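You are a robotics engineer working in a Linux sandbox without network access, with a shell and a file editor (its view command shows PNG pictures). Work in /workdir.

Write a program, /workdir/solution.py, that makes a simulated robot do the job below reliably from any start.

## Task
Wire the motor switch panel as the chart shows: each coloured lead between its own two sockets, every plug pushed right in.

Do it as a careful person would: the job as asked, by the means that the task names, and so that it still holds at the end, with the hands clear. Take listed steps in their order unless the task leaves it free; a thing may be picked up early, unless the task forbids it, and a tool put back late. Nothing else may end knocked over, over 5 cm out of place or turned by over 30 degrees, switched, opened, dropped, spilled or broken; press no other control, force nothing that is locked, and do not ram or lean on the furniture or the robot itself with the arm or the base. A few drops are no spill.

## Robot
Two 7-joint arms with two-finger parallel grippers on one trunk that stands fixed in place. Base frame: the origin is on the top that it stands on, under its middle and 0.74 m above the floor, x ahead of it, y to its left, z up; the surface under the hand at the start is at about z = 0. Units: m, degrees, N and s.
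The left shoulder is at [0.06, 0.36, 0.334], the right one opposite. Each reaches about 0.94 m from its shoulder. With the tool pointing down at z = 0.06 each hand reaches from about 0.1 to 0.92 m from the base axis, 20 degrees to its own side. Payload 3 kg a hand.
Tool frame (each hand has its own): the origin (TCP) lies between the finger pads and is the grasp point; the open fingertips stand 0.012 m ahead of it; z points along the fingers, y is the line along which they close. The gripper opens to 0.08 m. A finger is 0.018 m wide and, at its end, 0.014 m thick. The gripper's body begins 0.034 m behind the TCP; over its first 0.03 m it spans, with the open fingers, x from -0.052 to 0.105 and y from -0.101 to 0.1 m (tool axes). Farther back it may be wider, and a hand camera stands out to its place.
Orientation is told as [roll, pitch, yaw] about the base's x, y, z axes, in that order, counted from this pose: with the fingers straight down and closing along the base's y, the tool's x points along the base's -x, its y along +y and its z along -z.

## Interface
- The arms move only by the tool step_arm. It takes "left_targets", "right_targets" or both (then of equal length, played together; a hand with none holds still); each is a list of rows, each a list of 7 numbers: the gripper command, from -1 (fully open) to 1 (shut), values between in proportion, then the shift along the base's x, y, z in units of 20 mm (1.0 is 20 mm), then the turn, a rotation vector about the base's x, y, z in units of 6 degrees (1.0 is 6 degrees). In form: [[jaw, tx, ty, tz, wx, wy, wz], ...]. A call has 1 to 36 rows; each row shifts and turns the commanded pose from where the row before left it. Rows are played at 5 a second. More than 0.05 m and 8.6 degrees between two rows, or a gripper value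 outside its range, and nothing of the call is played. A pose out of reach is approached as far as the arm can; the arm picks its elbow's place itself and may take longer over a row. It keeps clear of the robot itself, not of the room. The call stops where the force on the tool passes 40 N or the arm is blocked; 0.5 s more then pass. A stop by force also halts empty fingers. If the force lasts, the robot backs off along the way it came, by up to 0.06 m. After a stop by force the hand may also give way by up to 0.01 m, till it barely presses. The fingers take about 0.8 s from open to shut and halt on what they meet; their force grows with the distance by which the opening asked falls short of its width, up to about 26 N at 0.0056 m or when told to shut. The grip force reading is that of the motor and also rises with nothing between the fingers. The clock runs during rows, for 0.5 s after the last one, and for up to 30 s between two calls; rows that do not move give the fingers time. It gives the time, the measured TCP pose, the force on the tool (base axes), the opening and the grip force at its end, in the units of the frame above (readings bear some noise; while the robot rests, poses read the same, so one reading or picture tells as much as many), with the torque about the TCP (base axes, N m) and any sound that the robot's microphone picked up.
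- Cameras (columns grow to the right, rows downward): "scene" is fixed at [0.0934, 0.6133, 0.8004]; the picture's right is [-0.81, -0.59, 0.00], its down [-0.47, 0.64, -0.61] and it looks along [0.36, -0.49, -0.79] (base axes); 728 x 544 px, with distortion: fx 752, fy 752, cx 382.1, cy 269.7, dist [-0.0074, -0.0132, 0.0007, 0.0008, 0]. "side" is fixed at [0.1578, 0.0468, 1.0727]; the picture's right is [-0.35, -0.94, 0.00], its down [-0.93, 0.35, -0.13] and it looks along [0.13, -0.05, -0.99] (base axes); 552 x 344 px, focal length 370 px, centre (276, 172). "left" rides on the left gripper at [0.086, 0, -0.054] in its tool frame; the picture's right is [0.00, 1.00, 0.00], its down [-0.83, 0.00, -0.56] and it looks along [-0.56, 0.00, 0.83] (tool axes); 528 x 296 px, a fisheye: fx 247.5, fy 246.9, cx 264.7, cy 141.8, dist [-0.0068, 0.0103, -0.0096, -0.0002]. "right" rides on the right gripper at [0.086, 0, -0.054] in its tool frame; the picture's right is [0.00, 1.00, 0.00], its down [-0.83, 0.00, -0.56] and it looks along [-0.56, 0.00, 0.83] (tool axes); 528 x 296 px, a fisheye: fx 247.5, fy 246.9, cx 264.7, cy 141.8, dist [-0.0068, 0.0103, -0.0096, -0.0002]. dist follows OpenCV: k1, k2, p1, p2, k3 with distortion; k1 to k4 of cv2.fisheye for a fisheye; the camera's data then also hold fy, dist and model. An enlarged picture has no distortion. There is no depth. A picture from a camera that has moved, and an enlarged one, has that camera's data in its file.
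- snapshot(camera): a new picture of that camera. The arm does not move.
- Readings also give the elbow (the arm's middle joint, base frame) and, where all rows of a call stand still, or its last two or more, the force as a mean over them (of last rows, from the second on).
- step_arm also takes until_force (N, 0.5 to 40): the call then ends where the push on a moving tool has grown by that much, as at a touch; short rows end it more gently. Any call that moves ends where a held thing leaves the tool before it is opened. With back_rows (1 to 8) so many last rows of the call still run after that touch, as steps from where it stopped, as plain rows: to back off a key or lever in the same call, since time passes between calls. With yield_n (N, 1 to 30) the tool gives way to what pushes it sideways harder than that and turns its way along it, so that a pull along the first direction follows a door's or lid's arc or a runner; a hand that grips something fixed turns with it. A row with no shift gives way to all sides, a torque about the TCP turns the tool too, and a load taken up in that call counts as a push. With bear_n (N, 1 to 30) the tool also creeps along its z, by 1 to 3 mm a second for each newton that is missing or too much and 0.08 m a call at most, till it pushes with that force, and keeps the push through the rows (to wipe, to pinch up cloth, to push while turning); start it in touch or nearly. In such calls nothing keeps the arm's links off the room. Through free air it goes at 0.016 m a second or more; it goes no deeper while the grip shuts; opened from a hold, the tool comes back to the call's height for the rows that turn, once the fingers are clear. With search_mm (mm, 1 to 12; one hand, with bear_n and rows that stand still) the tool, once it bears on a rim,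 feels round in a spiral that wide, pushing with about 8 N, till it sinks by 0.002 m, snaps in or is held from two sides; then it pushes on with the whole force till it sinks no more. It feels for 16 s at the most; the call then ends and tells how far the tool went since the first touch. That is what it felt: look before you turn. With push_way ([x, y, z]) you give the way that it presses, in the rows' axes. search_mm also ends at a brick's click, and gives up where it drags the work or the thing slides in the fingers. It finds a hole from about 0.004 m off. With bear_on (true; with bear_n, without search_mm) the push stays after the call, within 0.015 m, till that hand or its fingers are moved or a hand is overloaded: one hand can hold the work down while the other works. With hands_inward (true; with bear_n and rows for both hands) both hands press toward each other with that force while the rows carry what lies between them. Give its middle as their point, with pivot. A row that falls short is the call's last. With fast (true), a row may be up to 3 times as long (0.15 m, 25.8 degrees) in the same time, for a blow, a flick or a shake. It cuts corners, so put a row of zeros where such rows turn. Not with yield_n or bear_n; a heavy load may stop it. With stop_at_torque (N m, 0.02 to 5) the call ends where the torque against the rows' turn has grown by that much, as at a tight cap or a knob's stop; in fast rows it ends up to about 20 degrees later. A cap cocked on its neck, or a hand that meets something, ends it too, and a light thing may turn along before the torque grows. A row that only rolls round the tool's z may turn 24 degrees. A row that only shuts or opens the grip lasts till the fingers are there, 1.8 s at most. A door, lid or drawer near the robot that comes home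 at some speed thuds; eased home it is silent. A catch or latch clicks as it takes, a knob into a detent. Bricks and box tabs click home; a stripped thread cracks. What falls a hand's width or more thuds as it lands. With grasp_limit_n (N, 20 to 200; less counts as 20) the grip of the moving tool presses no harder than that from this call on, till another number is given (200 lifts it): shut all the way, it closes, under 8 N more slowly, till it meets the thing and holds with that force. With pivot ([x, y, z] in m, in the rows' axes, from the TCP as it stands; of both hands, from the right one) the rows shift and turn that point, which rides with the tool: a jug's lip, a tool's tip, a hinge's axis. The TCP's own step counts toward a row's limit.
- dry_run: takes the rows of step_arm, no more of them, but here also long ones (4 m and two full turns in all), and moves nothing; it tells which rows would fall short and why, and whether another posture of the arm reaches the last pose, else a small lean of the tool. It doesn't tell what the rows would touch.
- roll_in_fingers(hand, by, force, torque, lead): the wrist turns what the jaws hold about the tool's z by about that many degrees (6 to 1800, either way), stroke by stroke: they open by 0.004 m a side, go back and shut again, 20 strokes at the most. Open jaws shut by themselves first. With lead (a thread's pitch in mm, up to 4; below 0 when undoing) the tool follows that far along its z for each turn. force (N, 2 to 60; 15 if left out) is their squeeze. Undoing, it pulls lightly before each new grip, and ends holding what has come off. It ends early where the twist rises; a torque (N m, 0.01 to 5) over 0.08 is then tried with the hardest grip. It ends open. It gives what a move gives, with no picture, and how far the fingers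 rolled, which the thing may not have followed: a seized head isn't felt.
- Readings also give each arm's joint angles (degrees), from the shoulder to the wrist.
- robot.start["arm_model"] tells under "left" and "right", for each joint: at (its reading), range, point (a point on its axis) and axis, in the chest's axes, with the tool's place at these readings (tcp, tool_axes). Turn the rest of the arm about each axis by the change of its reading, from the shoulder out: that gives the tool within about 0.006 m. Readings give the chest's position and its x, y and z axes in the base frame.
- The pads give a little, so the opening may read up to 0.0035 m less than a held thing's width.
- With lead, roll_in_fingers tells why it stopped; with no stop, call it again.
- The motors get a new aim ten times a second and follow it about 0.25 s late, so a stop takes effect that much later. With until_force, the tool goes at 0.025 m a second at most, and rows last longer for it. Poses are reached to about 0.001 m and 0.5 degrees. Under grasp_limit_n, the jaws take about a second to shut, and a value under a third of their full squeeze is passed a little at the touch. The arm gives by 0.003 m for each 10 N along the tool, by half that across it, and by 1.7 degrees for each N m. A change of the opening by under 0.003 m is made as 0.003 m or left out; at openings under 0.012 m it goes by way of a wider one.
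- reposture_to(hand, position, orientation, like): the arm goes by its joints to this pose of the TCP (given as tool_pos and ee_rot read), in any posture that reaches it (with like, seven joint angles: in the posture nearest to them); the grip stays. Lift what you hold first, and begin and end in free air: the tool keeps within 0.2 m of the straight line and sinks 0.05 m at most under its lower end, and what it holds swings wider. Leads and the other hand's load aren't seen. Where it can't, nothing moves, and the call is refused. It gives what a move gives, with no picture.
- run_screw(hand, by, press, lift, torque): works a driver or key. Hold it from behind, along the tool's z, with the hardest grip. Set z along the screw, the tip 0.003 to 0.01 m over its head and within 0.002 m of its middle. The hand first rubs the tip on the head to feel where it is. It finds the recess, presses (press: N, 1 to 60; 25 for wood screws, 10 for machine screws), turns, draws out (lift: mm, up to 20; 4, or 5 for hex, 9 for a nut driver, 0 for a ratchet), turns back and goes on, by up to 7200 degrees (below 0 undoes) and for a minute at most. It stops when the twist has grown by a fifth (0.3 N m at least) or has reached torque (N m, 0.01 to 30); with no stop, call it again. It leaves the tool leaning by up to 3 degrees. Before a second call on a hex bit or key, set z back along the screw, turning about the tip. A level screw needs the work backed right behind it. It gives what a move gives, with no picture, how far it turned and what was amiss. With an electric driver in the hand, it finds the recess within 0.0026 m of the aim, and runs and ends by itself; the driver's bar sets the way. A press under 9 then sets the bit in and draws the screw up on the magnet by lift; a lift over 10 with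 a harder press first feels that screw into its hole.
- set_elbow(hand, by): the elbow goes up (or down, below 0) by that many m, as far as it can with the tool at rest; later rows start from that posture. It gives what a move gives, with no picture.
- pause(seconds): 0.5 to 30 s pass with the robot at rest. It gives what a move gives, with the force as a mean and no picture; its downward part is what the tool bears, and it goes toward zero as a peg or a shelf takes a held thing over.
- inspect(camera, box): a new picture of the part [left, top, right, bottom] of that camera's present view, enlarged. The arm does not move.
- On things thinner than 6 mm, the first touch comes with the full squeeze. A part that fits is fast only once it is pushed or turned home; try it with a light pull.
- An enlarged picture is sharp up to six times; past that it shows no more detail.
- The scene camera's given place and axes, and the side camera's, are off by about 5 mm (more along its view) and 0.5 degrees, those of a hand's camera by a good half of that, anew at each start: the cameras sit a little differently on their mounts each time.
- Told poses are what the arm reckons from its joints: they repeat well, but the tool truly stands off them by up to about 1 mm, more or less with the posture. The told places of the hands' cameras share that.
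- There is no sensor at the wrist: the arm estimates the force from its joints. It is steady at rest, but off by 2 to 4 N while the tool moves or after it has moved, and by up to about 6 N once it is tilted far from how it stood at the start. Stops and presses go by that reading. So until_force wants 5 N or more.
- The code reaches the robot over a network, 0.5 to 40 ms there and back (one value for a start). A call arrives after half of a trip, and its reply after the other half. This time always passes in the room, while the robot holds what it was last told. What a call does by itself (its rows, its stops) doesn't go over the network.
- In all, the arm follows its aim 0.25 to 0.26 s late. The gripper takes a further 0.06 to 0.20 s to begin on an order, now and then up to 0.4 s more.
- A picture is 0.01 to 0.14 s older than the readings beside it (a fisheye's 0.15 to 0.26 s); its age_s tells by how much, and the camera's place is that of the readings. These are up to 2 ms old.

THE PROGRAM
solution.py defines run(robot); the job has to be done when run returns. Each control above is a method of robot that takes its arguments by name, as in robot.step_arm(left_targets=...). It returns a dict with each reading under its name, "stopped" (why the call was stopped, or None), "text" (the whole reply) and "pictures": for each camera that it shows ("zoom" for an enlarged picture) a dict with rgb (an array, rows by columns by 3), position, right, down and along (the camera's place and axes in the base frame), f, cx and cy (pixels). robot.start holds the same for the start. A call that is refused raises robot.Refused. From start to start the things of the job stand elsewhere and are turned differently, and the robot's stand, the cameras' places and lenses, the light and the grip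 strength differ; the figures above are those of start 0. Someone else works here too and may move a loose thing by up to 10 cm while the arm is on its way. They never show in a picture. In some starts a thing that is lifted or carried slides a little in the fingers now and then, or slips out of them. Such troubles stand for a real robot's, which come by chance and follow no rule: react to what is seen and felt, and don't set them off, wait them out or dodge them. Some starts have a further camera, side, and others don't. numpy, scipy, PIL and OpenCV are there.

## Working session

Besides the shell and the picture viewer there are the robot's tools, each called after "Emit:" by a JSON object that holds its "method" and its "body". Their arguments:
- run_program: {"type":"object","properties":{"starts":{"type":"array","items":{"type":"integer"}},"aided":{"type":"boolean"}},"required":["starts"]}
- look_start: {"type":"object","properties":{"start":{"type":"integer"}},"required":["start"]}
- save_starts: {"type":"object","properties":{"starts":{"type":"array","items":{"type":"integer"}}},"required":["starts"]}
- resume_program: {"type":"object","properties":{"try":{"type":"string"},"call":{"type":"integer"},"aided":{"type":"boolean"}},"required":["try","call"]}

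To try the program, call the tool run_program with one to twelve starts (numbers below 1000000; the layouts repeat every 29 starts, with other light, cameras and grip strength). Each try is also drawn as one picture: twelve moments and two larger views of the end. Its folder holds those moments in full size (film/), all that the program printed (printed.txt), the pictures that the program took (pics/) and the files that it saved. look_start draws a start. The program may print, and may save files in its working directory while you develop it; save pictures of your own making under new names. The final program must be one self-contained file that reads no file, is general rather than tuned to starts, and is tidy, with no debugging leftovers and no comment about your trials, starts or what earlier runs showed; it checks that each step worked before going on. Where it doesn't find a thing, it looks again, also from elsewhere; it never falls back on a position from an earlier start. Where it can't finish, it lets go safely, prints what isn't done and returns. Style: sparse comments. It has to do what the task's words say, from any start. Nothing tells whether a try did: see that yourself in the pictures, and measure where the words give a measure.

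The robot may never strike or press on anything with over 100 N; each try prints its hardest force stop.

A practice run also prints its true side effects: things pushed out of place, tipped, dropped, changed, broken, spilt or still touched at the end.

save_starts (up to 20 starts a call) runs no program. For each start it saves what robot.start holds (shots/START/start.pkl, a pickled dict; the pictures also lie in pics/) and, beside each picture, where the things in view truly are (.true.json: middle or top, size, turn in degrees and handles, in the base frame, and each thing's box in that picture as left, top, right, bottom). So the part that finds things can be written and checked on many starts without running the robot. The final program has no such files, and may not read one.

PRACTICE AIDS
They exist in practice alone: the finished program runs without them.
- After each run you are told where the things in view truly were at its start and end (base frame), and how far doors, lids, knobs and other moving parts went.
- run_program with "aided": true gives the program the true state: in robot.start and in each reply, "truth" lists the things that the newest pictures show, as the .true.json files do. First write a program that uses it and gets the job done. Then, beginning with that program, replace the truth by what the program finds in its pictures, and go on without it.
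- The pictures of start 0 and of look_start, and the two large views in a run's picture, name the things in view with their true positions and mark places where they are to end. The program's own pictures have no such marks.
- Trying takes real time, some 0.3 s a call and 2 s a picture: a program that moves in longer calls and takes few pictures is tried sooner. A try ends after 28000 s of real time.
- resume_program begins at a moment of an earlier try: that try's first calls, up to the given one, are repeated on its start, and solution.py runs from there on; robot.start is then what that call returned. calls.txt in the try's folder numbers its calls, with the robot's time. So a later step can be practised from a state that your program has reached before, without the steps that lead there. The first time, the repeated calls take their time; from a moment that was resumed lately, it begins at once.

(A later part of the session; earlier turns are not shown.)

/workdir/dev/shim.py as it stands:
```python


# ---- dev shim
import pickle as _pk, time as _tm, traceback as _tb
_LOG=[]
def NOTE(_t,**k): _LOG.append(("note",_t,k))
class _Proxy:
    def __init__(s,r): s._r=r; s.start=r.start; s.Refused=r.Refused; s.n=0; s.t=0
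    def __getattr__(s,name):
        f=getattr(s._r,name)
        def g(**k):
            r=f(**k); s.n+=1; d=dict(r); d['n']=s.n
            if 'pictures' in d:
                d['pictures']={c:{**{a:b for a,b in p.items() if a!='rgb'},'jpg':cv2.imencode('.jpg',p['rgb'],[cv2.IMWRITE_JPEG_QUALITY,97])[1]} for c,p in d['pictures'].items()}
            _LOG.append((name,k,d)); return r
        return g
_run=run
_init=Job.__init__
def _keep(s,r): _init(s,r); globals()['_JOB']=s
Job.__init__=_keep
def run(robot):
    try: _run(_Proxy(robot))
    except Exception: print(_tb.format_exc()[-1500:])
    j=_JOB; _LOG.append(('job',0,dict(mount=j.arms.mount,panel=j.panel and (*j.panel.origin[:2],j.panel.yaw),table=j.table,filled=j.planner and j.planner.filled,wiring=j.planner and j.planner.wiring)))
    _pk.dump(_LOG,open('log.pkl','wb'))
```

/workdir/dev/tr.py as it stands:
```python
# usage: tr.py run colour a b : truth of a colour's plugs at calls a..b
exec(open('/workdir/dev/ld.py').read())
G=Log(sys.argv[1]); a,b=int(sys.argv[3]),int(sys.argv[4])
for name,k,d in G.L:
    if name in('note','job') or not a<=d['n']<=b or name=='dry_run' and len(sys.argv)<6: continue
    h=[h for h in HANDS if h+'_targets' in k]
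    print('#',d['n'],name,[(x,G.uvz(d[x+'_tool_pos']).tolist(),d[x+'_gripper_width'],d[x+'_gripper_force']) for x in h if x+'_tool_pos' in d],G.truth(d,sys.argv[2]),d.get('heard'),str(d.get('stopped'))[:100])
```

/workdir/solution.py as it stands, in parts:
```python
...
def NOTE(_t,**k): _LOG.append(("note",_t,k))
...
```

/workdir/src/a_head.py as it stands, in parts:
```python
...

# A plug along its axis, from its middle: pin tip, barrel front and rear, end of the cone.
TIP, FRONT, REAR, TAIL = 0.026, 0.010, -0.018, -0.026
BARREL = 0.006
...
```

View /workdir/tmp/b.png

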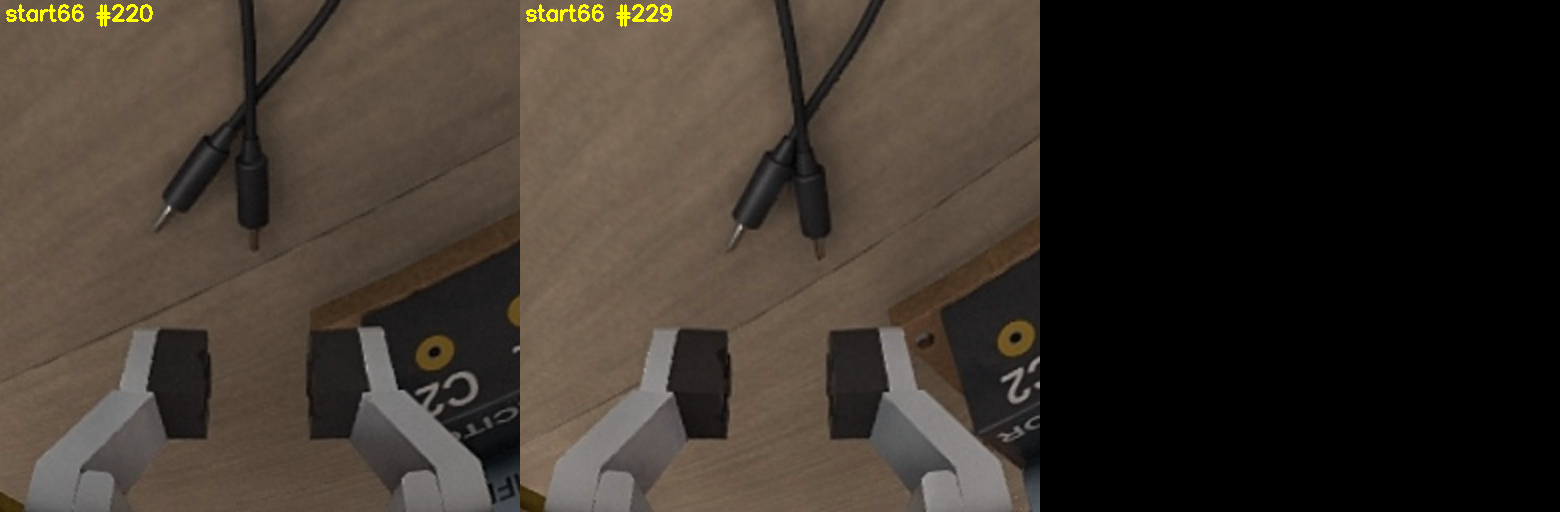

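View /workdir/tmp/a.png

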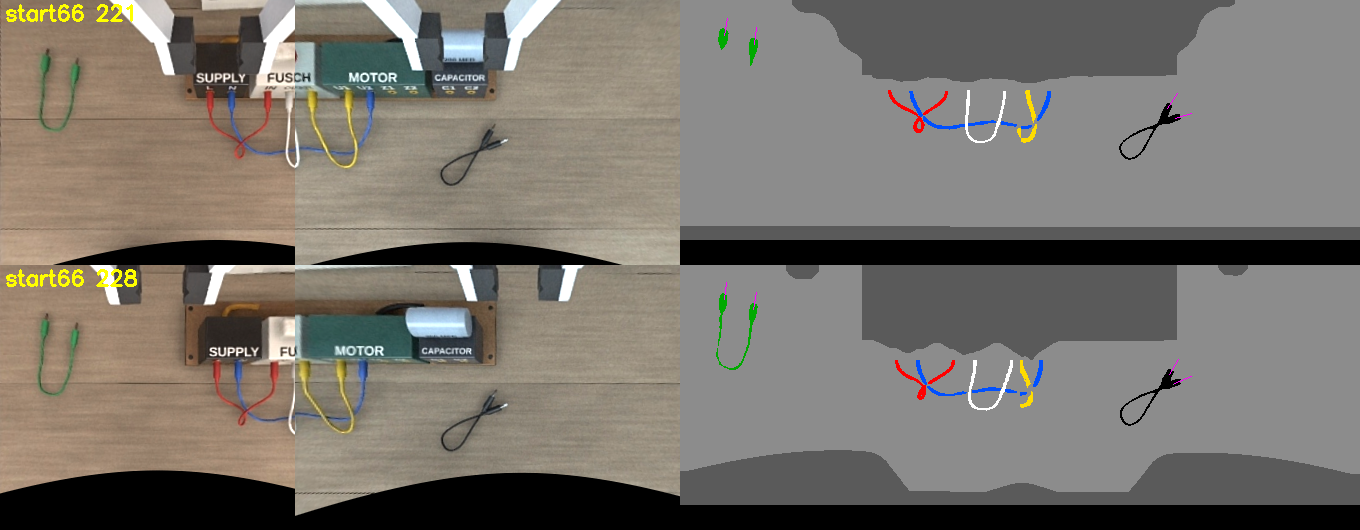

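```bash
cd /workdir; python3 - <<'E'
import cv2,numpy as np
a=[cv2.imread(f'runs/033_start66/pics/{n}_zoom.png') for n in ('274','277')]
print([x.shape for x in a])
cv2.imwrite('tmp/a.png',np.hstack(a))
E
python3 dev/tr.py 033_start66 black 232 250 2>&1 | cut -c1-200 | head -70
```

```text
[(528, 528, 3), (528, 528, 3)]
# 232 step_arm [('left', [-76.4, -335.2, 14.3], 0.0315, 0.1)] ['[ -71. -297.    6.]y150t88', '[ -88. -311.    7.]y110t96'] None None
# 233 step_arm [('left', [-91.2, -302.6, 15.6], 0.0315, 0.1)] ['[ -89. -269.    6.]y162t89', '[ -98. -295.    8.]y116t98'] None None
# 234 step_arm [('left', [-91.4, -302.2, 15.2], 0.0103, 36.0)] ['[ -93. -267.    6.]y177t89', '[-101. -295.    7.]y144t94'] None None
# 235 step_arm [('left', [-67.7, -302.8, 334.3], 0.0103, 36.1)] ['[-149. -288.  178.]y-34t12', '[ -80. -303.  326.]y181t94'] None None
# 236 step_arm [('left', [4.8, -146.4, 334.7], 0.0101, 36.1)] ['[ -82. -136.  174.]y-30t9', '[  -6. -146.  326.]y181t94'] None None
# 237 step_arm [('left', [-45.0, -121.8, 44.8], 0.0101, 36.5)] ['[-92. -52.   6.]y235t88', '[ -56. -122.   37.]y181t94'] None None
# 238 inspect [] ['[-92. -52.   6.]y235t88', '[ -56. -122.   37.]y181t94'] None None
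# 239 step_arm [('left', [-45.0, -121.5, 58.7], 0.0101, 36.0)] ['[-93. -51.   7.]y247t84', '[ -56. -122.   50.]y181t94'] None None
# 240 inspect [] ['[-93. -51.   7.]y247t84', '[ -56. -122.   50.]y181t94'] None None
# 241 step_arm [('left', [-29.1, -121.9, 59.2], 0.0101, 36.8)] ['[-91. -50.   7.]y256t85', '[ -40. -122.   50.]y180t96'] None None
# 242 step_arm [('left', [-29.3, -121.8, 59.1], 0.0101, 36.1)] ['[-91. -50.   7.]y256t85', '[ -40. -122.   50.]y180t96'] None None
# 243 step_arm [('left', [-14.4, -121.2, 59.5], 0.0101, 36.3)] ['[-88. -47.   7.]y263t84', '[ -25. -121.   51.]y180t96'] None None
# 244 step_arm [('left', [-11.1, -122.2, 54.6], 0.0101, 36.1)] ['[-85. -48.   6.]y256t90', '[ -23. -122.   44.]y174t109'] None None
# 245 step_arm [('left', [-11.7, -121.6, 58.4], 0.0101, 35.4)] ['[-86. -47.   6.]y257t90', '[ -24. -121.   48.]y174t107'] None None
# 246 step_arm [('left', [-11.8, -121.5, 58.4], 0.0202, 0.1)] ['[-85. -48.   6.]y252t90', '[ -27. -117.    6.]y189t90'] None None
# 247 step_arm [('left', [-11.8, -121.4, 58.3], 0.0, 26.3)] ['[-85. -48.   6.]y252t90', '[ -27. -117.    6.]y189t90'] None None
# 248 step_arm [('left', [-11.8, -121.4, 58.2], 0.02, 0.0)] ['[-85. -48.   6.]y252t90', '[ -27. -117.    6.]y189t90'] None None
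# 249 step_arm [('left', [-11.4, -121.7, 77.8], 0.02, 0.0)] ['[-85. -48.   6.]y252t90', '[ -27. -117.    6.]y189t90'] None stopped in row 2 (left hand): the force on the tool passed its limit at 40 N 
# 250 step_arm [('left', [29.5, 170.4, 199.5], 0.02, 0.1), ('right', [31.6, -171.5, 198.4], 0.02, 0.0)] ['[-85. -48.   6.]y252t90', '[ -27. -117.    6.]y189t90'] None None
```

View /workdir/tmp/a.png

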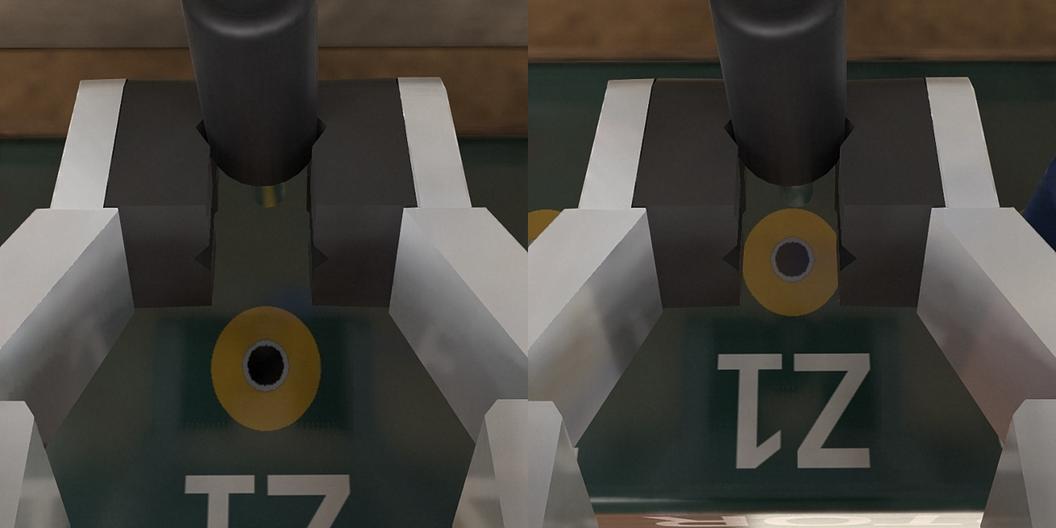

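```bash
cd /workdir; cat dev/build.sh; ls dev | tr '\n' ' '; cat > dev/final.sh <<'E'
#!/bin/bash
# final file: src without NOTE lines
cd /workdir
cat src/*.py | grep -v '^ *NOTE(' > solution.py
python3 - <<'P'
import ast,re
s=open('/workdir/solution.py').read()
t=ast.parse(s)
print(len(s.splitlines()),'lines; longest',max(map(len,s.splitlines())))
names=[n.name for n in ast.walk(t) if isinstance(n,(ast.FunctionDef,ast.ClassDef))]
for n in t.body:
    if isinstance(n,ast.Assign):
        names+=[x.id for tg in n.targets for x in ast.walk(tg) if isinstance(x,ast.Name)]
    if isinstance(n,(ast.Import,ast.ImportFrom)):
        names+=[a.asname or a.name for a in n.names]
print('unused:',[n for n in names if len(re.findall(r'\b'+n+r'\b',s))<2 and n not in('run','__init__')])
print('NOTE' in s, 'open(' in s, 'truth' in s)
P
E
bash dev/final.sh; grep -n -B3 -A1 "^def colour_maps\|^def outline_table\|^class Panel\|^def read_chart\|^def mount_error\|^def box\|^def wrist_places\|^# kind tells\|^class Job" solution.py | head -70
```

```text
#!/bin/bash
cd /workdir; cat src/*.py dev/shim.py $@ > solution.py; python3 -c "import ast;ast.parse(open('solution.py').read())" && wc -l solution.py
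after.py base.py base2.py build.sh calls.py dry.py e1.py e2.py e3.py e4.py e5.py e6.py e7.py enter.py fitset.py geo.py h_pull.py h_resume.py lay.py ld.py maps.py masks.py mkfitset.py mkresume.py mont.py opt.py pairs.py pv.py q.sh q6.py raw.py shim.py stops.py story.py sv.py t_audit.py t_cost.py t_cover.py t_crowd.py t_dbg.py t_enter.py t_fit.py t_fit2.py t_fiterr.py t_margin.py t_moved.py t_near.py t_pairfit.py t_pick.py t_plan.py t_reach.py t_scores.py t_span.py t_survey.py tr.py x1.py x2.py x3.py x4.py x5.py x6.py x7.py xs.py zooms.py 1406 lines; longest 120
unused: ['TAIL']
False False False
107-        return values.reshape(-1, *image.shape[2:])[:len(flat)].reshape(*uv.shape[:-1], *image.shape[2:])
108-
109-
110:def mount_error(view, position, axes):
111-    """Shift and turn of the camera on its mount (tool axes), from the edges of the fully open fingers."""
--
137-    return error[:3], error[3] * along, quality
138-
139-
140:class Panel:
141-    """Frame of the panel: u runs into its face, v along it to the left, z stays z."""
--
224-    return Panel(x, y, np.arctan2(-dx, dy))
225-
226-
227:def read_chart(view, panel):
228-    """Follows lines across the chart's wires and returns {colour: its two sockets}, or None."""
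--
269-    return found if len(found) == 1 else []
270-
271-
272:def colour_maps(view, table, ignore):
273-    """For each lead colour, and for the bare table, a picture that is 1 on it and 0 elsewhere."""
--
294-    return {colour: np.where(ignore, 0, np.clip(image, 0, 1)).astype(np.float32) for colour, image in maps.items()}
295-
296-
297:def outline_table():
298-    """Rows of station, radius, angle round the axis (0 is the side) and outward lean along the axis."""
--
431-    return {socket: gap for socket, gap in zip(depths, gaps) if gap > 0.0011}
432-
433-
434:def box(xs, ys, zs):
435-    return lattice(*[np.linspace(a, b, 7) for a, b in (xs, ys, zs)]).reshape(-1, 3)
--
583-    return [position + points @ axes.T for points in parts]
584-
585-
586:def wrist_places(hand, poses):
587-    """Distances of the wrist from the arm's own shoulder and from the other shoulder's axis, and its bend."""
--
740-        return finger_solids(*self.frame(hand), self.width(hand))
741-
742-
743:# kind tells what is gripped: a loose "plug", the "cable", or a plug that is "seated" in the socket source.
744-# The rest of the lead lies to that side of it. The fingers come down run_in behind it and slide along it.
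--
1029-            yield from ((base + cost, move) for cost, move in self.ways(colour, hold, goals))
1030-
1031-
1032:class Job:
1033-    def __init__(self, robot):
```

```bash
cd /workdir; python3 - <<'E'
p='src/a_head.py'
s=open(p).read()
s=s.replace('''# A plug along its axis, from its middle: pin tip, barrel front and rear, end of the cone.
TIP, FRONT, REAR, TAIL = 0.026, 0.010, -0.018, -0.026''','''# A plug along its axis, from its middle: pin tip, barrel front and rear.
TIP, FRONT, REAR = 0.026, 0.010, -0.018''')
open(p,'w').write(s)
E
grep -ln "TAIL" dev/*.py; bash dev/final.sh; cp solution.py tmp/final_034.py; cp -r src src_034
```

```text
1406 lines; longest 120
unused: []
False False False
```

Emit:
{"method": "run_program", "body": {"starts": [100,101,102,103,104,105,106,107,108,109]}}

```text
start 100: the program ran to its end; ended at 490 s after 331 calls; force stops 0; side effects: none; picture: runs/034_start100/film.png
truly, at the start (base frame, m): yellow link lead middle [0.285, 0.205, 0.003]; yellow plug middle [0.368, 0.226, 0.006], turned -91.0 degrees; yellow plug middle [0.367, 0.18, 0.006], turned -91.0 degrees; green link lead middle [0.27, 0.115, 0.003]; green plug middle [0.35, 0.146, 0.006], turned -84.0 degrees; green plug middle [0.355, 0.101, 0.006], turned -83.0 degrees; blue link lead middle [0.241, -0.056, 0.003]; blue plug middle [0.347, 0.048, 0.006], turned -92.0 degrees; blue plug middle [0.339, -0.167, 0.006], turned -92.0 degrees; red link lead middle [0.255, -0.225, 0.003]; red plug middle [0.337, -0.201, 0.006], turned -90.0 degrees; red plug middle [0.338, -0.247, 0.006], turned -90.0 degrees; black link lead middle [0.227, -0.337, 0.003]; black plug middle [0.311, -0.32, 0.006], turned -94.0 degrees; black plug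 middle [0.308, -0.366, 0.006], turned -94.0 degrees; white link lead middle [0.399, 0.401, 0.003]
truly, at the end (base frame, m): yellow link lead middle [0.34, -0.054, 0.034]; yellow plug middle [0.42, -0.022, 0.05], turned -90.0 degrees; yellow plug middle [0.42, -0.086, 0.05], turned -90.0 degrees; green link lead middle [0.353, -0.249, 0.035]; green plug middle [0.42, -0.302, 0.05], turned -90.0 degrees; green plug middle [0.42, -0.2, 0.05], turned -90.0 degrees; blue link lead middle [0.342, 0.03, 0.028]; blue plug middle [0.42, 0.182, 0.05], turned -90.0 degrees; blue plug middle [0.42, -0.124, 0.05], turned -90.0 degrees; red link lead middle [0.353, 0.167, 0.039]; red plug middle [0.42, 0.118, 0.05], turned -91.0 degrees; red plug middle [0.42, 0.22, 0.05], turned -90.0 degrees; black link lead middle [0.342, -0.212, 0.035]; black plug middle [0.42, -0.162, 0.05], turned -90.0 degrees; black plug middle [0.42, -0.264, 0.05], turned -90.0 degrees; white link lead middle [0.34, 0.048, 0.035]
Trying again: the fingers met something beside the yellow lead
All six leads are wired and every plug is right in.

start 101: the program ran to its end; ended at 466 s after 320 calls; force stops 0; side effects: none; picture: runs/034_start101/film.png
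truly, at the start (base frame, m): yellow link lead middle [0.263, 0.288, 0.003]; yellow plug middle [0.348, 0.297, 0.006], turned -99.0 degrees; yellow plug middle [0.341, 0.252, 0.006], turned -99.0 degrees; green link lead middle [0.302, 0.179, 0.003]; green plug middle [0.382, 0.207, 0.006], turned -86.0 degrees; green plug middle [0.386, 0.161, 0.006], turned -86.0 degrees; blue link lead middle [0.237, -0.005, 0.003]; blue plug middle [0.337, 0.105, 0.006], turned -89.0 degrees; blue plug middle [0.342, -0.11, 0.006], turned -89.0 degrees; red link lead middle [0.29, -0.177, 0.003]; red plug middle [0.37, -0.147, 0.006], turned -85.0 degrees; red plug middle [0.374, -0.193, 0.006], turned -85.0 degrees; black link lead middle [0.235, -0.255, 0.003]; black plug middle [0.32, -0.265, 0.006], turned -112.0 degrees; black plug middle [0.303, -0.308, 0.006], turned -112.0 degrees; white link lead middle [0.272, 0.394, 0.003]
truly, at the end (base frame, m): yellow link lead middle [0.34, -0.004, 0.034]; yellow plug middle [0.42, 0.028, 0.05], turned -91.0 degrees; yellow plug middle [0.42, -0.036, 0.05], turned -90.0 degrees; green link lead middle [0.352, -0.199, 0.036]; green plug middle [0.42, -0.252, 0.05], turned -91.0 degrees; green plug middle [0.42, -0.15, 0.05], turned -89.0 degrees; blue link lead middle [0.341, 0.079, 0.028]; blue plug middle [0.42, 0.232, 0.05], turned -90.0 degrees; blue plug middle [0.42, -0.074, 0.05], turned -90.0 degrees; red link lead middle [0.353, 0.218, 0.038]; red plug middle [0.42, 0.168, 0.05], turned -91.0 degrees; red plug middle [0.42, 0.27, 0.05], turned -90.0 degrees; black link lead middle [0.342, -0.162, 0.036]; black plug middle [0.42, -0.112, 0.05], turned -90.0 degrees; black plug middle [0.42, -0.214, 0.05], turned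 -90.0 degrees; white link lead middle [0.34, 0.098, 0.036]
All six leads are wired and every plug is right in.

start 102: the program ran to its end; ended at 491 s after 332 calls; force stops 0; side effects: none; picture: runs/034_start102/film.png
truly, at the start (base frame, m): yellow link lead middle [0.295, 0.243, 0.003]; yellow plug middle [0.381, 0.242, 0.006], turned -106.0 degrees; yellow plug middle [0.368, 0.198, 0.006], turned -106.0 degrees; green link lead middle [0.271, 0.123, 0.003]; green plug middle [0.354, 0.142, 0.006], turned -92.0 degrees; green plug middle [0.353, 0.096, 0.006], turned -92.0 degrees; blue link lead middle [0.213, -0.067, 0.003]; blue plug middle [0.312, 0.044, 0.006], turned -88.0 degrees; blue plug middle [0.319, -0.171, 0.006], turned -88.0 degrees; red link lead middle [0.285, -0.217, 0.003]; red plug middle [0.37, -0.211, 0.006], turned -102.0 degrees; red plug middle [0.36, -0.256, 0.006], turned -102.0 degrees; black link lead middle [0.333, -0.425, 0.003]; black plug middle [0.392, -0.363, 0.006], turned -59.0 degrees; black plug middle [0.416, -0.403, 0.006], turned -59.0 degrees; white link lead middle [0.338, 0.365, 0.003]
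truly, at the end (base frame, m): yellow link lead middle [0.34, -0.054, 0.034]; yellow plug middle [0.42, -0.022, 0.05], turned -90.0 degrees; yellow plug middle [0.42, -0.086, 0.05], turned -90.0 degrees; green link lead middle [0.352, -0.249, 0.036]; green plug middle [0.42, -0.302, 0.05], turned -90.0 degrees; green plug middle [0.42, -0.2, 0.05], turned -90.0 degrees; blue link lead middle [0.341, 0.031, 0.028]; blue plug middle [0.42, 0.182, 0.05], turned -90.0 degrees; blue plug middle [0.42, -0.124, 0.05], turned -90.0 degrees; red link lead middle [0.353, 0.167, 0.038]; red plug middle [0.42, 0.118, 0.05], turned -91.0 degrees; red plug middle [0.42, 0.22, 0.05], turned -90.0 degrees; black link lead middle [0.342, -0.212, 0.035]; black plug middle [0.42, -0.162, 0.05], turned -90.0 degrees; black plug middle [0.42, -0.264, 0.05], turned -90.0 degrees; white link lead middle [0.34, 0.048, 0.034]
Trying again: the fingers met something beside the blue lead
All six leads are wired and every plug is right in.

start 103: the program ran to its end; ended at 540 s after 362 calls; force stops 0; side effects: none; picture: runs/034_start103/film.png
truly, at the start (base frame, m): yellow link lead middle [0.249, 0.244, 0.003]; yellow plug middle [0.334, 0.248, 0.006], turned -102.0 degrees; yellow plug middle [0.325, 0.204, 0.006], turned -102.0 degrees; green link lead middle [0.249, 0.019, 0.006]; green plug middle [0.335, 0.007, 0.006], turned -110.0 degrees; green plug middle [0.318, -0.025, 0.006], turned -105.0 degrees; blue link lead middle [0.27, -0.051, 0.003]; blue plug middle [0.366, 0.063, 0.006], turned -86.0 degrees; blue plug middle [0.379, -0.152, 0.006], turned -86.0 degrees; red link lead middle [0.287, -0.251, 0.003]; red plug middle [0.361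, -0.209, 0.006], turned -76.0 degrees; red plug middle [0.372, -0.253, 0.006], turned -76.0 degrees; black link lead middle [0.224, -0.34, 0.003]; black plug middle [0.304, -0.308, 0.006], turned -83.0 degrees; black plug middle [0.309, -0.353, 0.006], turned -83.0 degrees; white link lead middle [0.375, 0.331, 0.003]
truly, at the end (base frame, m): yellow link lead middle [0.34, -0.054, 0.034]; yellow plug middle [0.42, -0.022, 0.05], turned -90.0 degrees; yellow plug middle [0.42, -0.086, 0.05], turned -90.0 degrees; green link lead middle [0.353, -0.248, 0.037]; green plug middle [0.42, -0.302, 0.05], turned -90.0 degrees; green plug middle [0.42, -0.2, 0.05], turned -90.0 degrees; blue link lead middle [0.342, 0.03, 0.028]; blue plug middle [0.42, 0.182, 0.05], turned -90.0 degrees; blue plug middle [0.42, -0.124, 0.05], turned -90.0 degrees; red link lead middle [0.352, 0.168, 0.036]; red plug middle [0.42, 0.118, 0.05], turned -91.0 degrees; red plug middle [0.42, 0.22, 0.05], turned -89.0 degrees; black link lead middle [0.343, -0.212, 0.035]; black plug middle [0.42, -0.162, 0.05], turned -90.0 degrees; black plug middle [0.42, -0.264, 0.05], turned -90.0 degrees; white link lead middle [0.342, 0.047, 0.03]
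All six leads are wired and every plug is right in.

start 104: the program ran to its end; ended at 539 s after 360 calls; force stops 0; side effects: none; picture: runs/034_start104/film.png
truly, at the start (base frame, m): yellow link lead middle [0.282, 0.225, 0.003]; yellow plug middle [0.368, 0.227, 0.006], turned -104.0 degrees; yellow plug middle [0.357, 0.182, 0.006], turned -104.0 degrees; green link lead middle [0.224, 0.117, 0.003]; green plug middle [0.305, 0.145, 0.006], turned -86.0 degrees; green plug middle [0.308, 0.099, 0.006], turned -86.0 degrees; blue link lead middle [0.235, -0.052, 0.003]; blue plug middle [0.327, 0.065, 0.006], turned -85.0 degrees; blue plug middle [0.347, -0.149, 0.006], turned -85.0 degrees; red link lead middle [0.209, -0.225, 0.003]; red plug middle [0.292, -0.203, 0.006], turned -91.0 degrees; red plug middle [0.291, -0.249, 0.006], turned -91.0 degrees; black link lead middle [0.225, -0.326, 0.003]; black plug middle [0.301, -0.288, 0.006], turned -79.0 degrees; black plug middle [0.31, -0.333, 0.006], turned -79.0 degrees; white link lead middle [0.409, 0.305, 0.003]
truly, at the end (base frame, m): yellow link lead middle [0.34, -0.054, 0.034]; yellow plug middle [0.42, -0.022, 0.05], turned -90.0 degrees; yellow plug middle [0.42, -0.086, 0.05], turned -90.0 degrees; green link lead middle [0.353, -0.249, 0.037]; green plug middle [0.42, -0.302, 0.05], turned -90.0 degrees; green plug middle [0.42, -0.2, 0.05], turned -89.0 degrees; blue link lead middle [0.342, 0.03, 0.028]; blue plug middle [0.42, 0.182, 0.05], turned -90.0 degrees; blue plug middle [0.42, -0.124, 0.05], turned -90.0 degrees; red link lead middle [0.353, 0.167, 0.037]; red plug middle [0.42, 0.118, 0.05], turned -91.0 degrees; red plug middle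 [0.42, 0.22, 0.05], turned -90.0 degrees; black link lead middle [0.343, -0.212, 0.034]; black plug middle [0.42, -0.162, 0.05], turned -90.0 degrees; black plug middle [0.42, -0.264, 0.05], turned -90.0 degrees; white link lead middle [0.342, 0.047, 0.03]
All six leads are wired and every plug is right in.

start 105: the program ran to its end; ended at 500 s after 338 calls; force stops 0; side effects: none; picture: runs/034_start105/film.png
truly, at the start (base frame, m): yellow link lead middle [0.259, 0.233, 0.003]; yellow plug middle [0.345, 0.237, 0.006], turned -103.0 degrees; yellow plug middle [0.335, 0.192, 0.006], turned -103.0 degrees; green link lead middle [0.197, -0.012, 0.005]; green plug middle [0.275, 0.02, 0.006], turned -82.0 degrees; green plug middle [0.284, -0.025, 0.006], turned -85.0 degrees; blue link lead middle [0.247, 0.021, 0.004]; blue plug middle [0.381, 0.088, 0.006], turned -110.0 degrees; blue plug middle [0.307, -0.113, 0.006], turned -109.0 degrees; red link lead middle [0.287, -0.187, 0.003]; red plug middle [0.371, -0.168, 0.006], turned -93.0 degrees; red plug middle [0.368, -0.214, 0.006], turned -93.0 degrees; black link lead middle [0.23, -0.366, 0.003]; black plug middle [0.291, -0.305, 0.006], turned -61.0 degrees; black plug middle [0.313, -0.345, 0.006], turned -61.0 degrees; white link lead middle [0.309, 0.34, 0.003]
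truly, at the end (base frame, m): yellow link lead middle [0.341, -0.054, 0.034]; yellow plug middle [0.42, -0.022, 0.05], turned -90.0 degrees; yellow plug middle [0.42, -0.086, 0.05], turned -90.0 degrees; green link lead middle [0.353, -0.249, 0.036]; green plug middle [0.42, -0.302, 0.05], turned -90.0 degrees; green plug middle [0.42, -0.2, 0.05], turned -90.0 degrees; blue link lead middle [0.342, 0.03, 0.028]; blue plug middle [0.42, 0.182, 0.05], turned -90.0 degrees; blue plug middle [0.42, -0.124, 0.05], turned -90.0 degrees; red link lead middle [0.353, 0.167, 0.039]; red plug middle [0.42, 0.118, 0.05], turned -90.0 degrees; red plug middle [0.42, 0.22, 0.05], turned -90.0 degrees; black link lead middle [0.342, -0.212, 0.036]; black plug middle [0.42, -0.162, 0.05], turned -90.0 degrees; black plug middle [0.42, -0.264, 0.05], turned -90.0 degrees; white link lead middle [0.34, 0.049, 0.034]
All six leads are wired and every plug is right in.

start 106: the program ran to its end; ended at 507 s after 339 calls; force stops 0; side effects: none; picture: runs/034_start106/film.png
truly, at the start (base frame, m): yellow link lead middle [0.242, 0.23, 0.003]; yellow plug middle [0.327, 0.243, 0.006], turned -97.0 degrees; yellow plug middle [0.321, 0.198, 0.006], turned -97.0 degrees; green link lead middle [0.23, 0.105, 0.003]; green plug middle [0.304, 0.149, 0.006], turned -74.0 degrees; green plug middle [0.316, 0.105, 0.006], turned -74.0 degrees; blue link lead middle [0.234, -0.009, 0.003]; blue plug middle [0.376, 0.035, 0.006], turned -119.0 degrees; blue plug middle [0.271, -0.152, 0.006], turned -119.0 degrees; red link lead middle [0.308, -0.166, 0.003]; red plug middle [0.38, -0.115, 0.006], turned -85.0 degrees; red plug middle [0.384, -0.161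, 0.006], turned -85.0 degrees; black link lead middle [0.269, -0.367, 0.003]; black plug middle [0.343, -0.323, 0.006], turned -75.0 degrees; black plug middle [0.355, -0.367, 0.006], turned -75.0 degrees; white link lead middle [0.387, 0.422, 0.003]
truly, at the end (base frame, m): yellow link lead middle [0.34, -0.054, 0.035]; yellow plug middle [0.42, -0.022, 0.05], turned -90.0 degrees; yellow plug middle [0.42, -0.086, 0.05], turned -90.0 degrees; green link lead middle [0.353, -0.249, 0.036]; green plug middle [0.42, -0.302, 0.05], turned -90.0 degrees; green plug middle [0.42, -0.2, 0.05], turned -89.0 degrees; blue link lead middle [0.341, 0.029, 0.028]; blue plug middle [0.42, 0.182, 0.05], turned -90.0 degrees; blue plug middle [0.42, -0.124, 0.05], turned -90.0 degrees; red link lead middle [0.356, 0.158, 0.032]; red plug middle [0.42, 0.118, 0.05], turned -91.0 degrees; red plug middle [0.42, 0.22, 0.05], turned -90.0 degrees; black link lead middle [0.342, -0.212, 0.035]; black plug middle [0.42, -0.162, 0.05], turned -90.0 degrees; black plug middle [0.42, -0.264, 0.05], turned -90.0 degrees; white link lead middle [0.34, 0.048, 0.034]
All six leads are wired and every plug is right in.

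start 107: the program ran to its end; ended at 514 s after 347 calls; force stops 0; side effects: none; picture: runs/034_start107/film.png
truly, at the start (base frame, m): yellow link lead middle [0.202, 0.213, 0.003]; yellow plug middle [0.286, 0.233, 0.006], turned -92.0 degrees; yellow plug middle [0.284, 0.187, 0.006], turned -92.0 degrees; green link lead middle [0.278, 0.021, 0.003]; green plug middle [0.363, 0.014, 0.006], turned -110.0 degrees; green plug middle [0.348, -0.029, 0.006], turned -110.0 degrees; blue link lead middle [0.223, -0.045, 0.003]; blue plug middle [0.328, 0.061, 0.006], turned -91.0 degrees; blue plug middle [0.324, -0.154, 0.006], turned -91.0 degrees; red link lead middle [0.227, -0.254, 0.003]; red plug middle [0.302, -0.213, 0.006], turned -77.0 degrees; red plug middle [0.313, -0.257, 0.006], turned -76.0 degrees; black link lead middle [0.255, -0.337, 0.003]; black plug middle [0.34, -0.328, 0.006], turned -99.0 degrees; black plug middle [0.332, -0.373, 0.006], turned -99.0 degrees; white link lead middle [0.374, 0.381, 0.003]
truly, at the end (base frame, m): yellow link lead middle [0.34, -0.054, 0.034]; yellow plug middle [0.42, -0.022, 0.05], turned -90.0 degrees; yellow plug middle [0.42, -0.086, 0.05], turned -90.0 degrees; green link lead middle [0.352, -0.25, 0.035]; green plug middle [0.42, -0.302, 0.05], turned -90.0 degrees; green plug middle [0.42, -0.2, 0.05], turned -89.0 degrees; blue link lead middle [0.342, 0.03, 0.028]; blue plug middle [0.42, 0.182, 0.05], turned -90.0 degrees; blue plug middle [0.42, -0.124, 0.05], turned -90.0 degrees; red link lead middle [0.353, 0.167, 0.038]; red plug middle [0.42, 0.118, 0.05], turned -90.0 degrees; red plug middle [0.42, 0.22, 0.05], turned -90.0 degrees; black link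 lead middle [0.342, -0.212, 0.035]; black plug middle [0.42, -0.162, 0.05], turned -90.0 degrees; black plug middle [0.42, -0.264, 0.05], turned -89.0 degrees; white link lead middle [0.341, 0.046, 0.032]
All six leads are wired and every plug is right in.

start 108: the program ran to its end; ended at 501 s after 337 calls; force stops 0; side effects: none; picture: runs/034_start108/film.png
truly, at the start (base frame, m): yellow link lead middle [0.272, 0.184, 0.003]; yellow plug middle [0.344, 0.231, 0.006], turned -72.0 degrees; yellow plug middle [0.358, 0.187, 0.006], turned -72.0 degrees; green link lead middle [0.246, 0.101, 0.003]; green plug middle [0.325, 0.134, 0.006], turned -83.0 degrees; green plug middle [0.331, 0.088, 0.006], turned -83.0 degrees; blue link lead middle [0.268, -0.047, 0.003]; blue plug middle [0.381, 0.049, 0.006], turned -96.0 degrees; blue plug middle [0.358, -0.164, 0.006], turned -96.0 degrees; red link lead middle [0.283, -0.231, 0.003]; red plug middle [0.367, -0.216, 0.006], turned -96.0 degrees; red plug middle [0.363, -0.262, 0.006], turned -96.0 degrees; black link lead middle [0.286, -0.315, 0.003]; black plug middle [0.368, -0.341, 0.006], turned -123.0 degrees; black plug middle [0.343, -0.38, 0.006], turned -123.0 degrees; white link lead middle [0.329, 0.311, 0.003]
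truly, at the end (base frame, m): yellow link lead middle [0.341, -0.054, 0.033]; yellow plug middle [0.42, -0.022, 0.05], turned -90.0 degrees; yellow plug middle [0.42, -0.086, 0.05], turned -90.0 degrees; green link lead middle [0.352, -0.249, 0.036]; green plug middle [0.42, -0.302, 0.05], turned -90.0 degrees; green plug middle [0.42, -0.2, 0.05], turned -89.0 degrees; blue link lead middle [0.342, 0.029, 0.027]; blue plug middle [0.42, 0.182, 0.05], turned -90.0 degrees; blue plug middle [0.42, -0.124, 0.05], turned -90.0 degrees; red link lead middle [0.353, 0.167, 0.038]; red plug middle [0.42, 0.118, 0.05], turned -91.0 degrees; red plug middle [0.42, 0.22, 0.05], turned -90.0 degrees; black link lead middle [0.342, -0.212, 0.035]; black plug middle [0.42, -0.162, 0.05], turned -90.0 degrees; black plug middle [0.42, -0.264, 0.05], turned -90.0 degrees; white link lead middle [0.34, 0.048, 0.035]
Trying again: the fingers met something beside the yellow lead
All six leads are wired and every plug is right in.

start 109: the program ran to its end; ended at 474 s after 324 calls; force stops 0; side effects: none; picture: runs/034_start109/film.png
truly, at the start (base frame, m): yellow link lead middle [0.25, 0.217, 0.003]; yellow plug middle [0.333, 0.237, 0.006], turned -92.0 degrees; yellow plug middle [0.332, 0.191, 0.006], turned -92.0 degrees; green link lead middle [0.266, 0.119, 0.003]; green plug middle [0.347, 0.147, 0.006], turned -86.0 degrees; green plug middle [0.35, 0.102, 0.006], turned -86.0 degrees; blue link lead middle [0.243, -0.021, 0.003]; blue plug middle [0.365, 0.064, 0.006], turned -101.0 degrees; blue plug middle [0.322, -0.147, 0.006], turned -101.0 degrees; red link lead middle [0.306, -0.224, 0.003]; red plug middle [0.388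, -0.202, 0.006], turned -91.0 degrees; red plug middle [0.388, -0.248, 0.006], turned -91.0 degrees; black link lead middle [0.228, -0.316, 0.003]; black plug middle [0.305, -0.278, 0.006], turned -79.0 degrees; black plug middle [0.313, -0.324, 0.006], turned -79.0 degrees; white link lead middle [0.251, 0.3, 0.003]
truly, at the end (base frame, m): yellow link lead middle [0.34, -0.055, 0.034]; yellow plug middle [0.42, -0.022, 0.05], turned -90.0 degrees; yellow plug middle [0.42, -0.086, 0.05], turned -90.0 degrees; green link lead middle [0.353, -0.249, 0.035]; green plug middle [0.42, -0.302, 0.05], turned -91.0 degrees; green plug middle [0.42, -0.2, 0.05], turned -89.0 degrees; blue link lead middle [0.342, 0.03, 0.028]; blue plug middle [0.42, 0.182, 0.05], turned -90.0 degrees; blue plug middle [0.42, -0.124, 0.05], turned -90.0 degrees; red link lead middle [0.353, 0.167, 0.037]; red plug middle [0.42, 0.118, 0.05], turned -90.0 degrees; red plug middle [0.42, 0.22, 0.05], turned -90.0 degrees; black link lead middle [0.342, -0.212, 0.035]; black plug middle [0.42, -0.162, 0.05], turned -90.0 degrees; black plug middle [0.42, -0.264, 0.05], turned -89.0 degrees; white link lead middle [0.34, 0.048, 0.036]
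All six leads are wired and every plug is right in.
```

```bash
cd /workdir; ls runs/034_start100/film; ls runs/034_start100/pics | grep png | tail -16 | tr '\n' ' '; cat > dev/ends.py <<'E'
# usage: ends.py prefix : the last audit's zooms (12 plugs) of each run, one row a run
import sys,glob,cv2,numpy as np
rows=[]
for d in sorted(sum([glob.glob(f'/workdir/runs/{p}*') for p in sys.argv[1:]],[])):
    z=sorted(glob.glob(d+'/pics/*_zoom.png'),key=lambda f:int(f.split('/')[-1].split('_')[0]))[-12:]
    ims=[cv2.resize(cv2.imread(f),(128,96),interpolation=cv2.INTER_AREA) for f in z]
    r=np.hstack(ims); cv2.putText(r,d.split('start')[-1],(2,14),0,0.5,(0,255,255),2); rows.append(r)
cv2.imwrite('/workdir/tmp/a.png',np.vstack(rows))
E
python3 dev/ends.py 034
```

```text
00_0s.png
01_28s.png
02_54s.png
03_80s.png
04_102s.png
05_129s.png
06_167s.png
07_210s.png
08_262s.png
09_327s.png
10_407s.png
11_490s.png
347_zoom.png 349_zoom.png 359_left.png 360_right.png 361_zoom.png 362_zoom.png 363_zoom.png 364_zoom.png 365_zoom.png 366_zoom.png 367_zoom.png 368_zoom.png 369_zoom.png 370_zoom.png 371_zoom.png 372_zoom.png 
```

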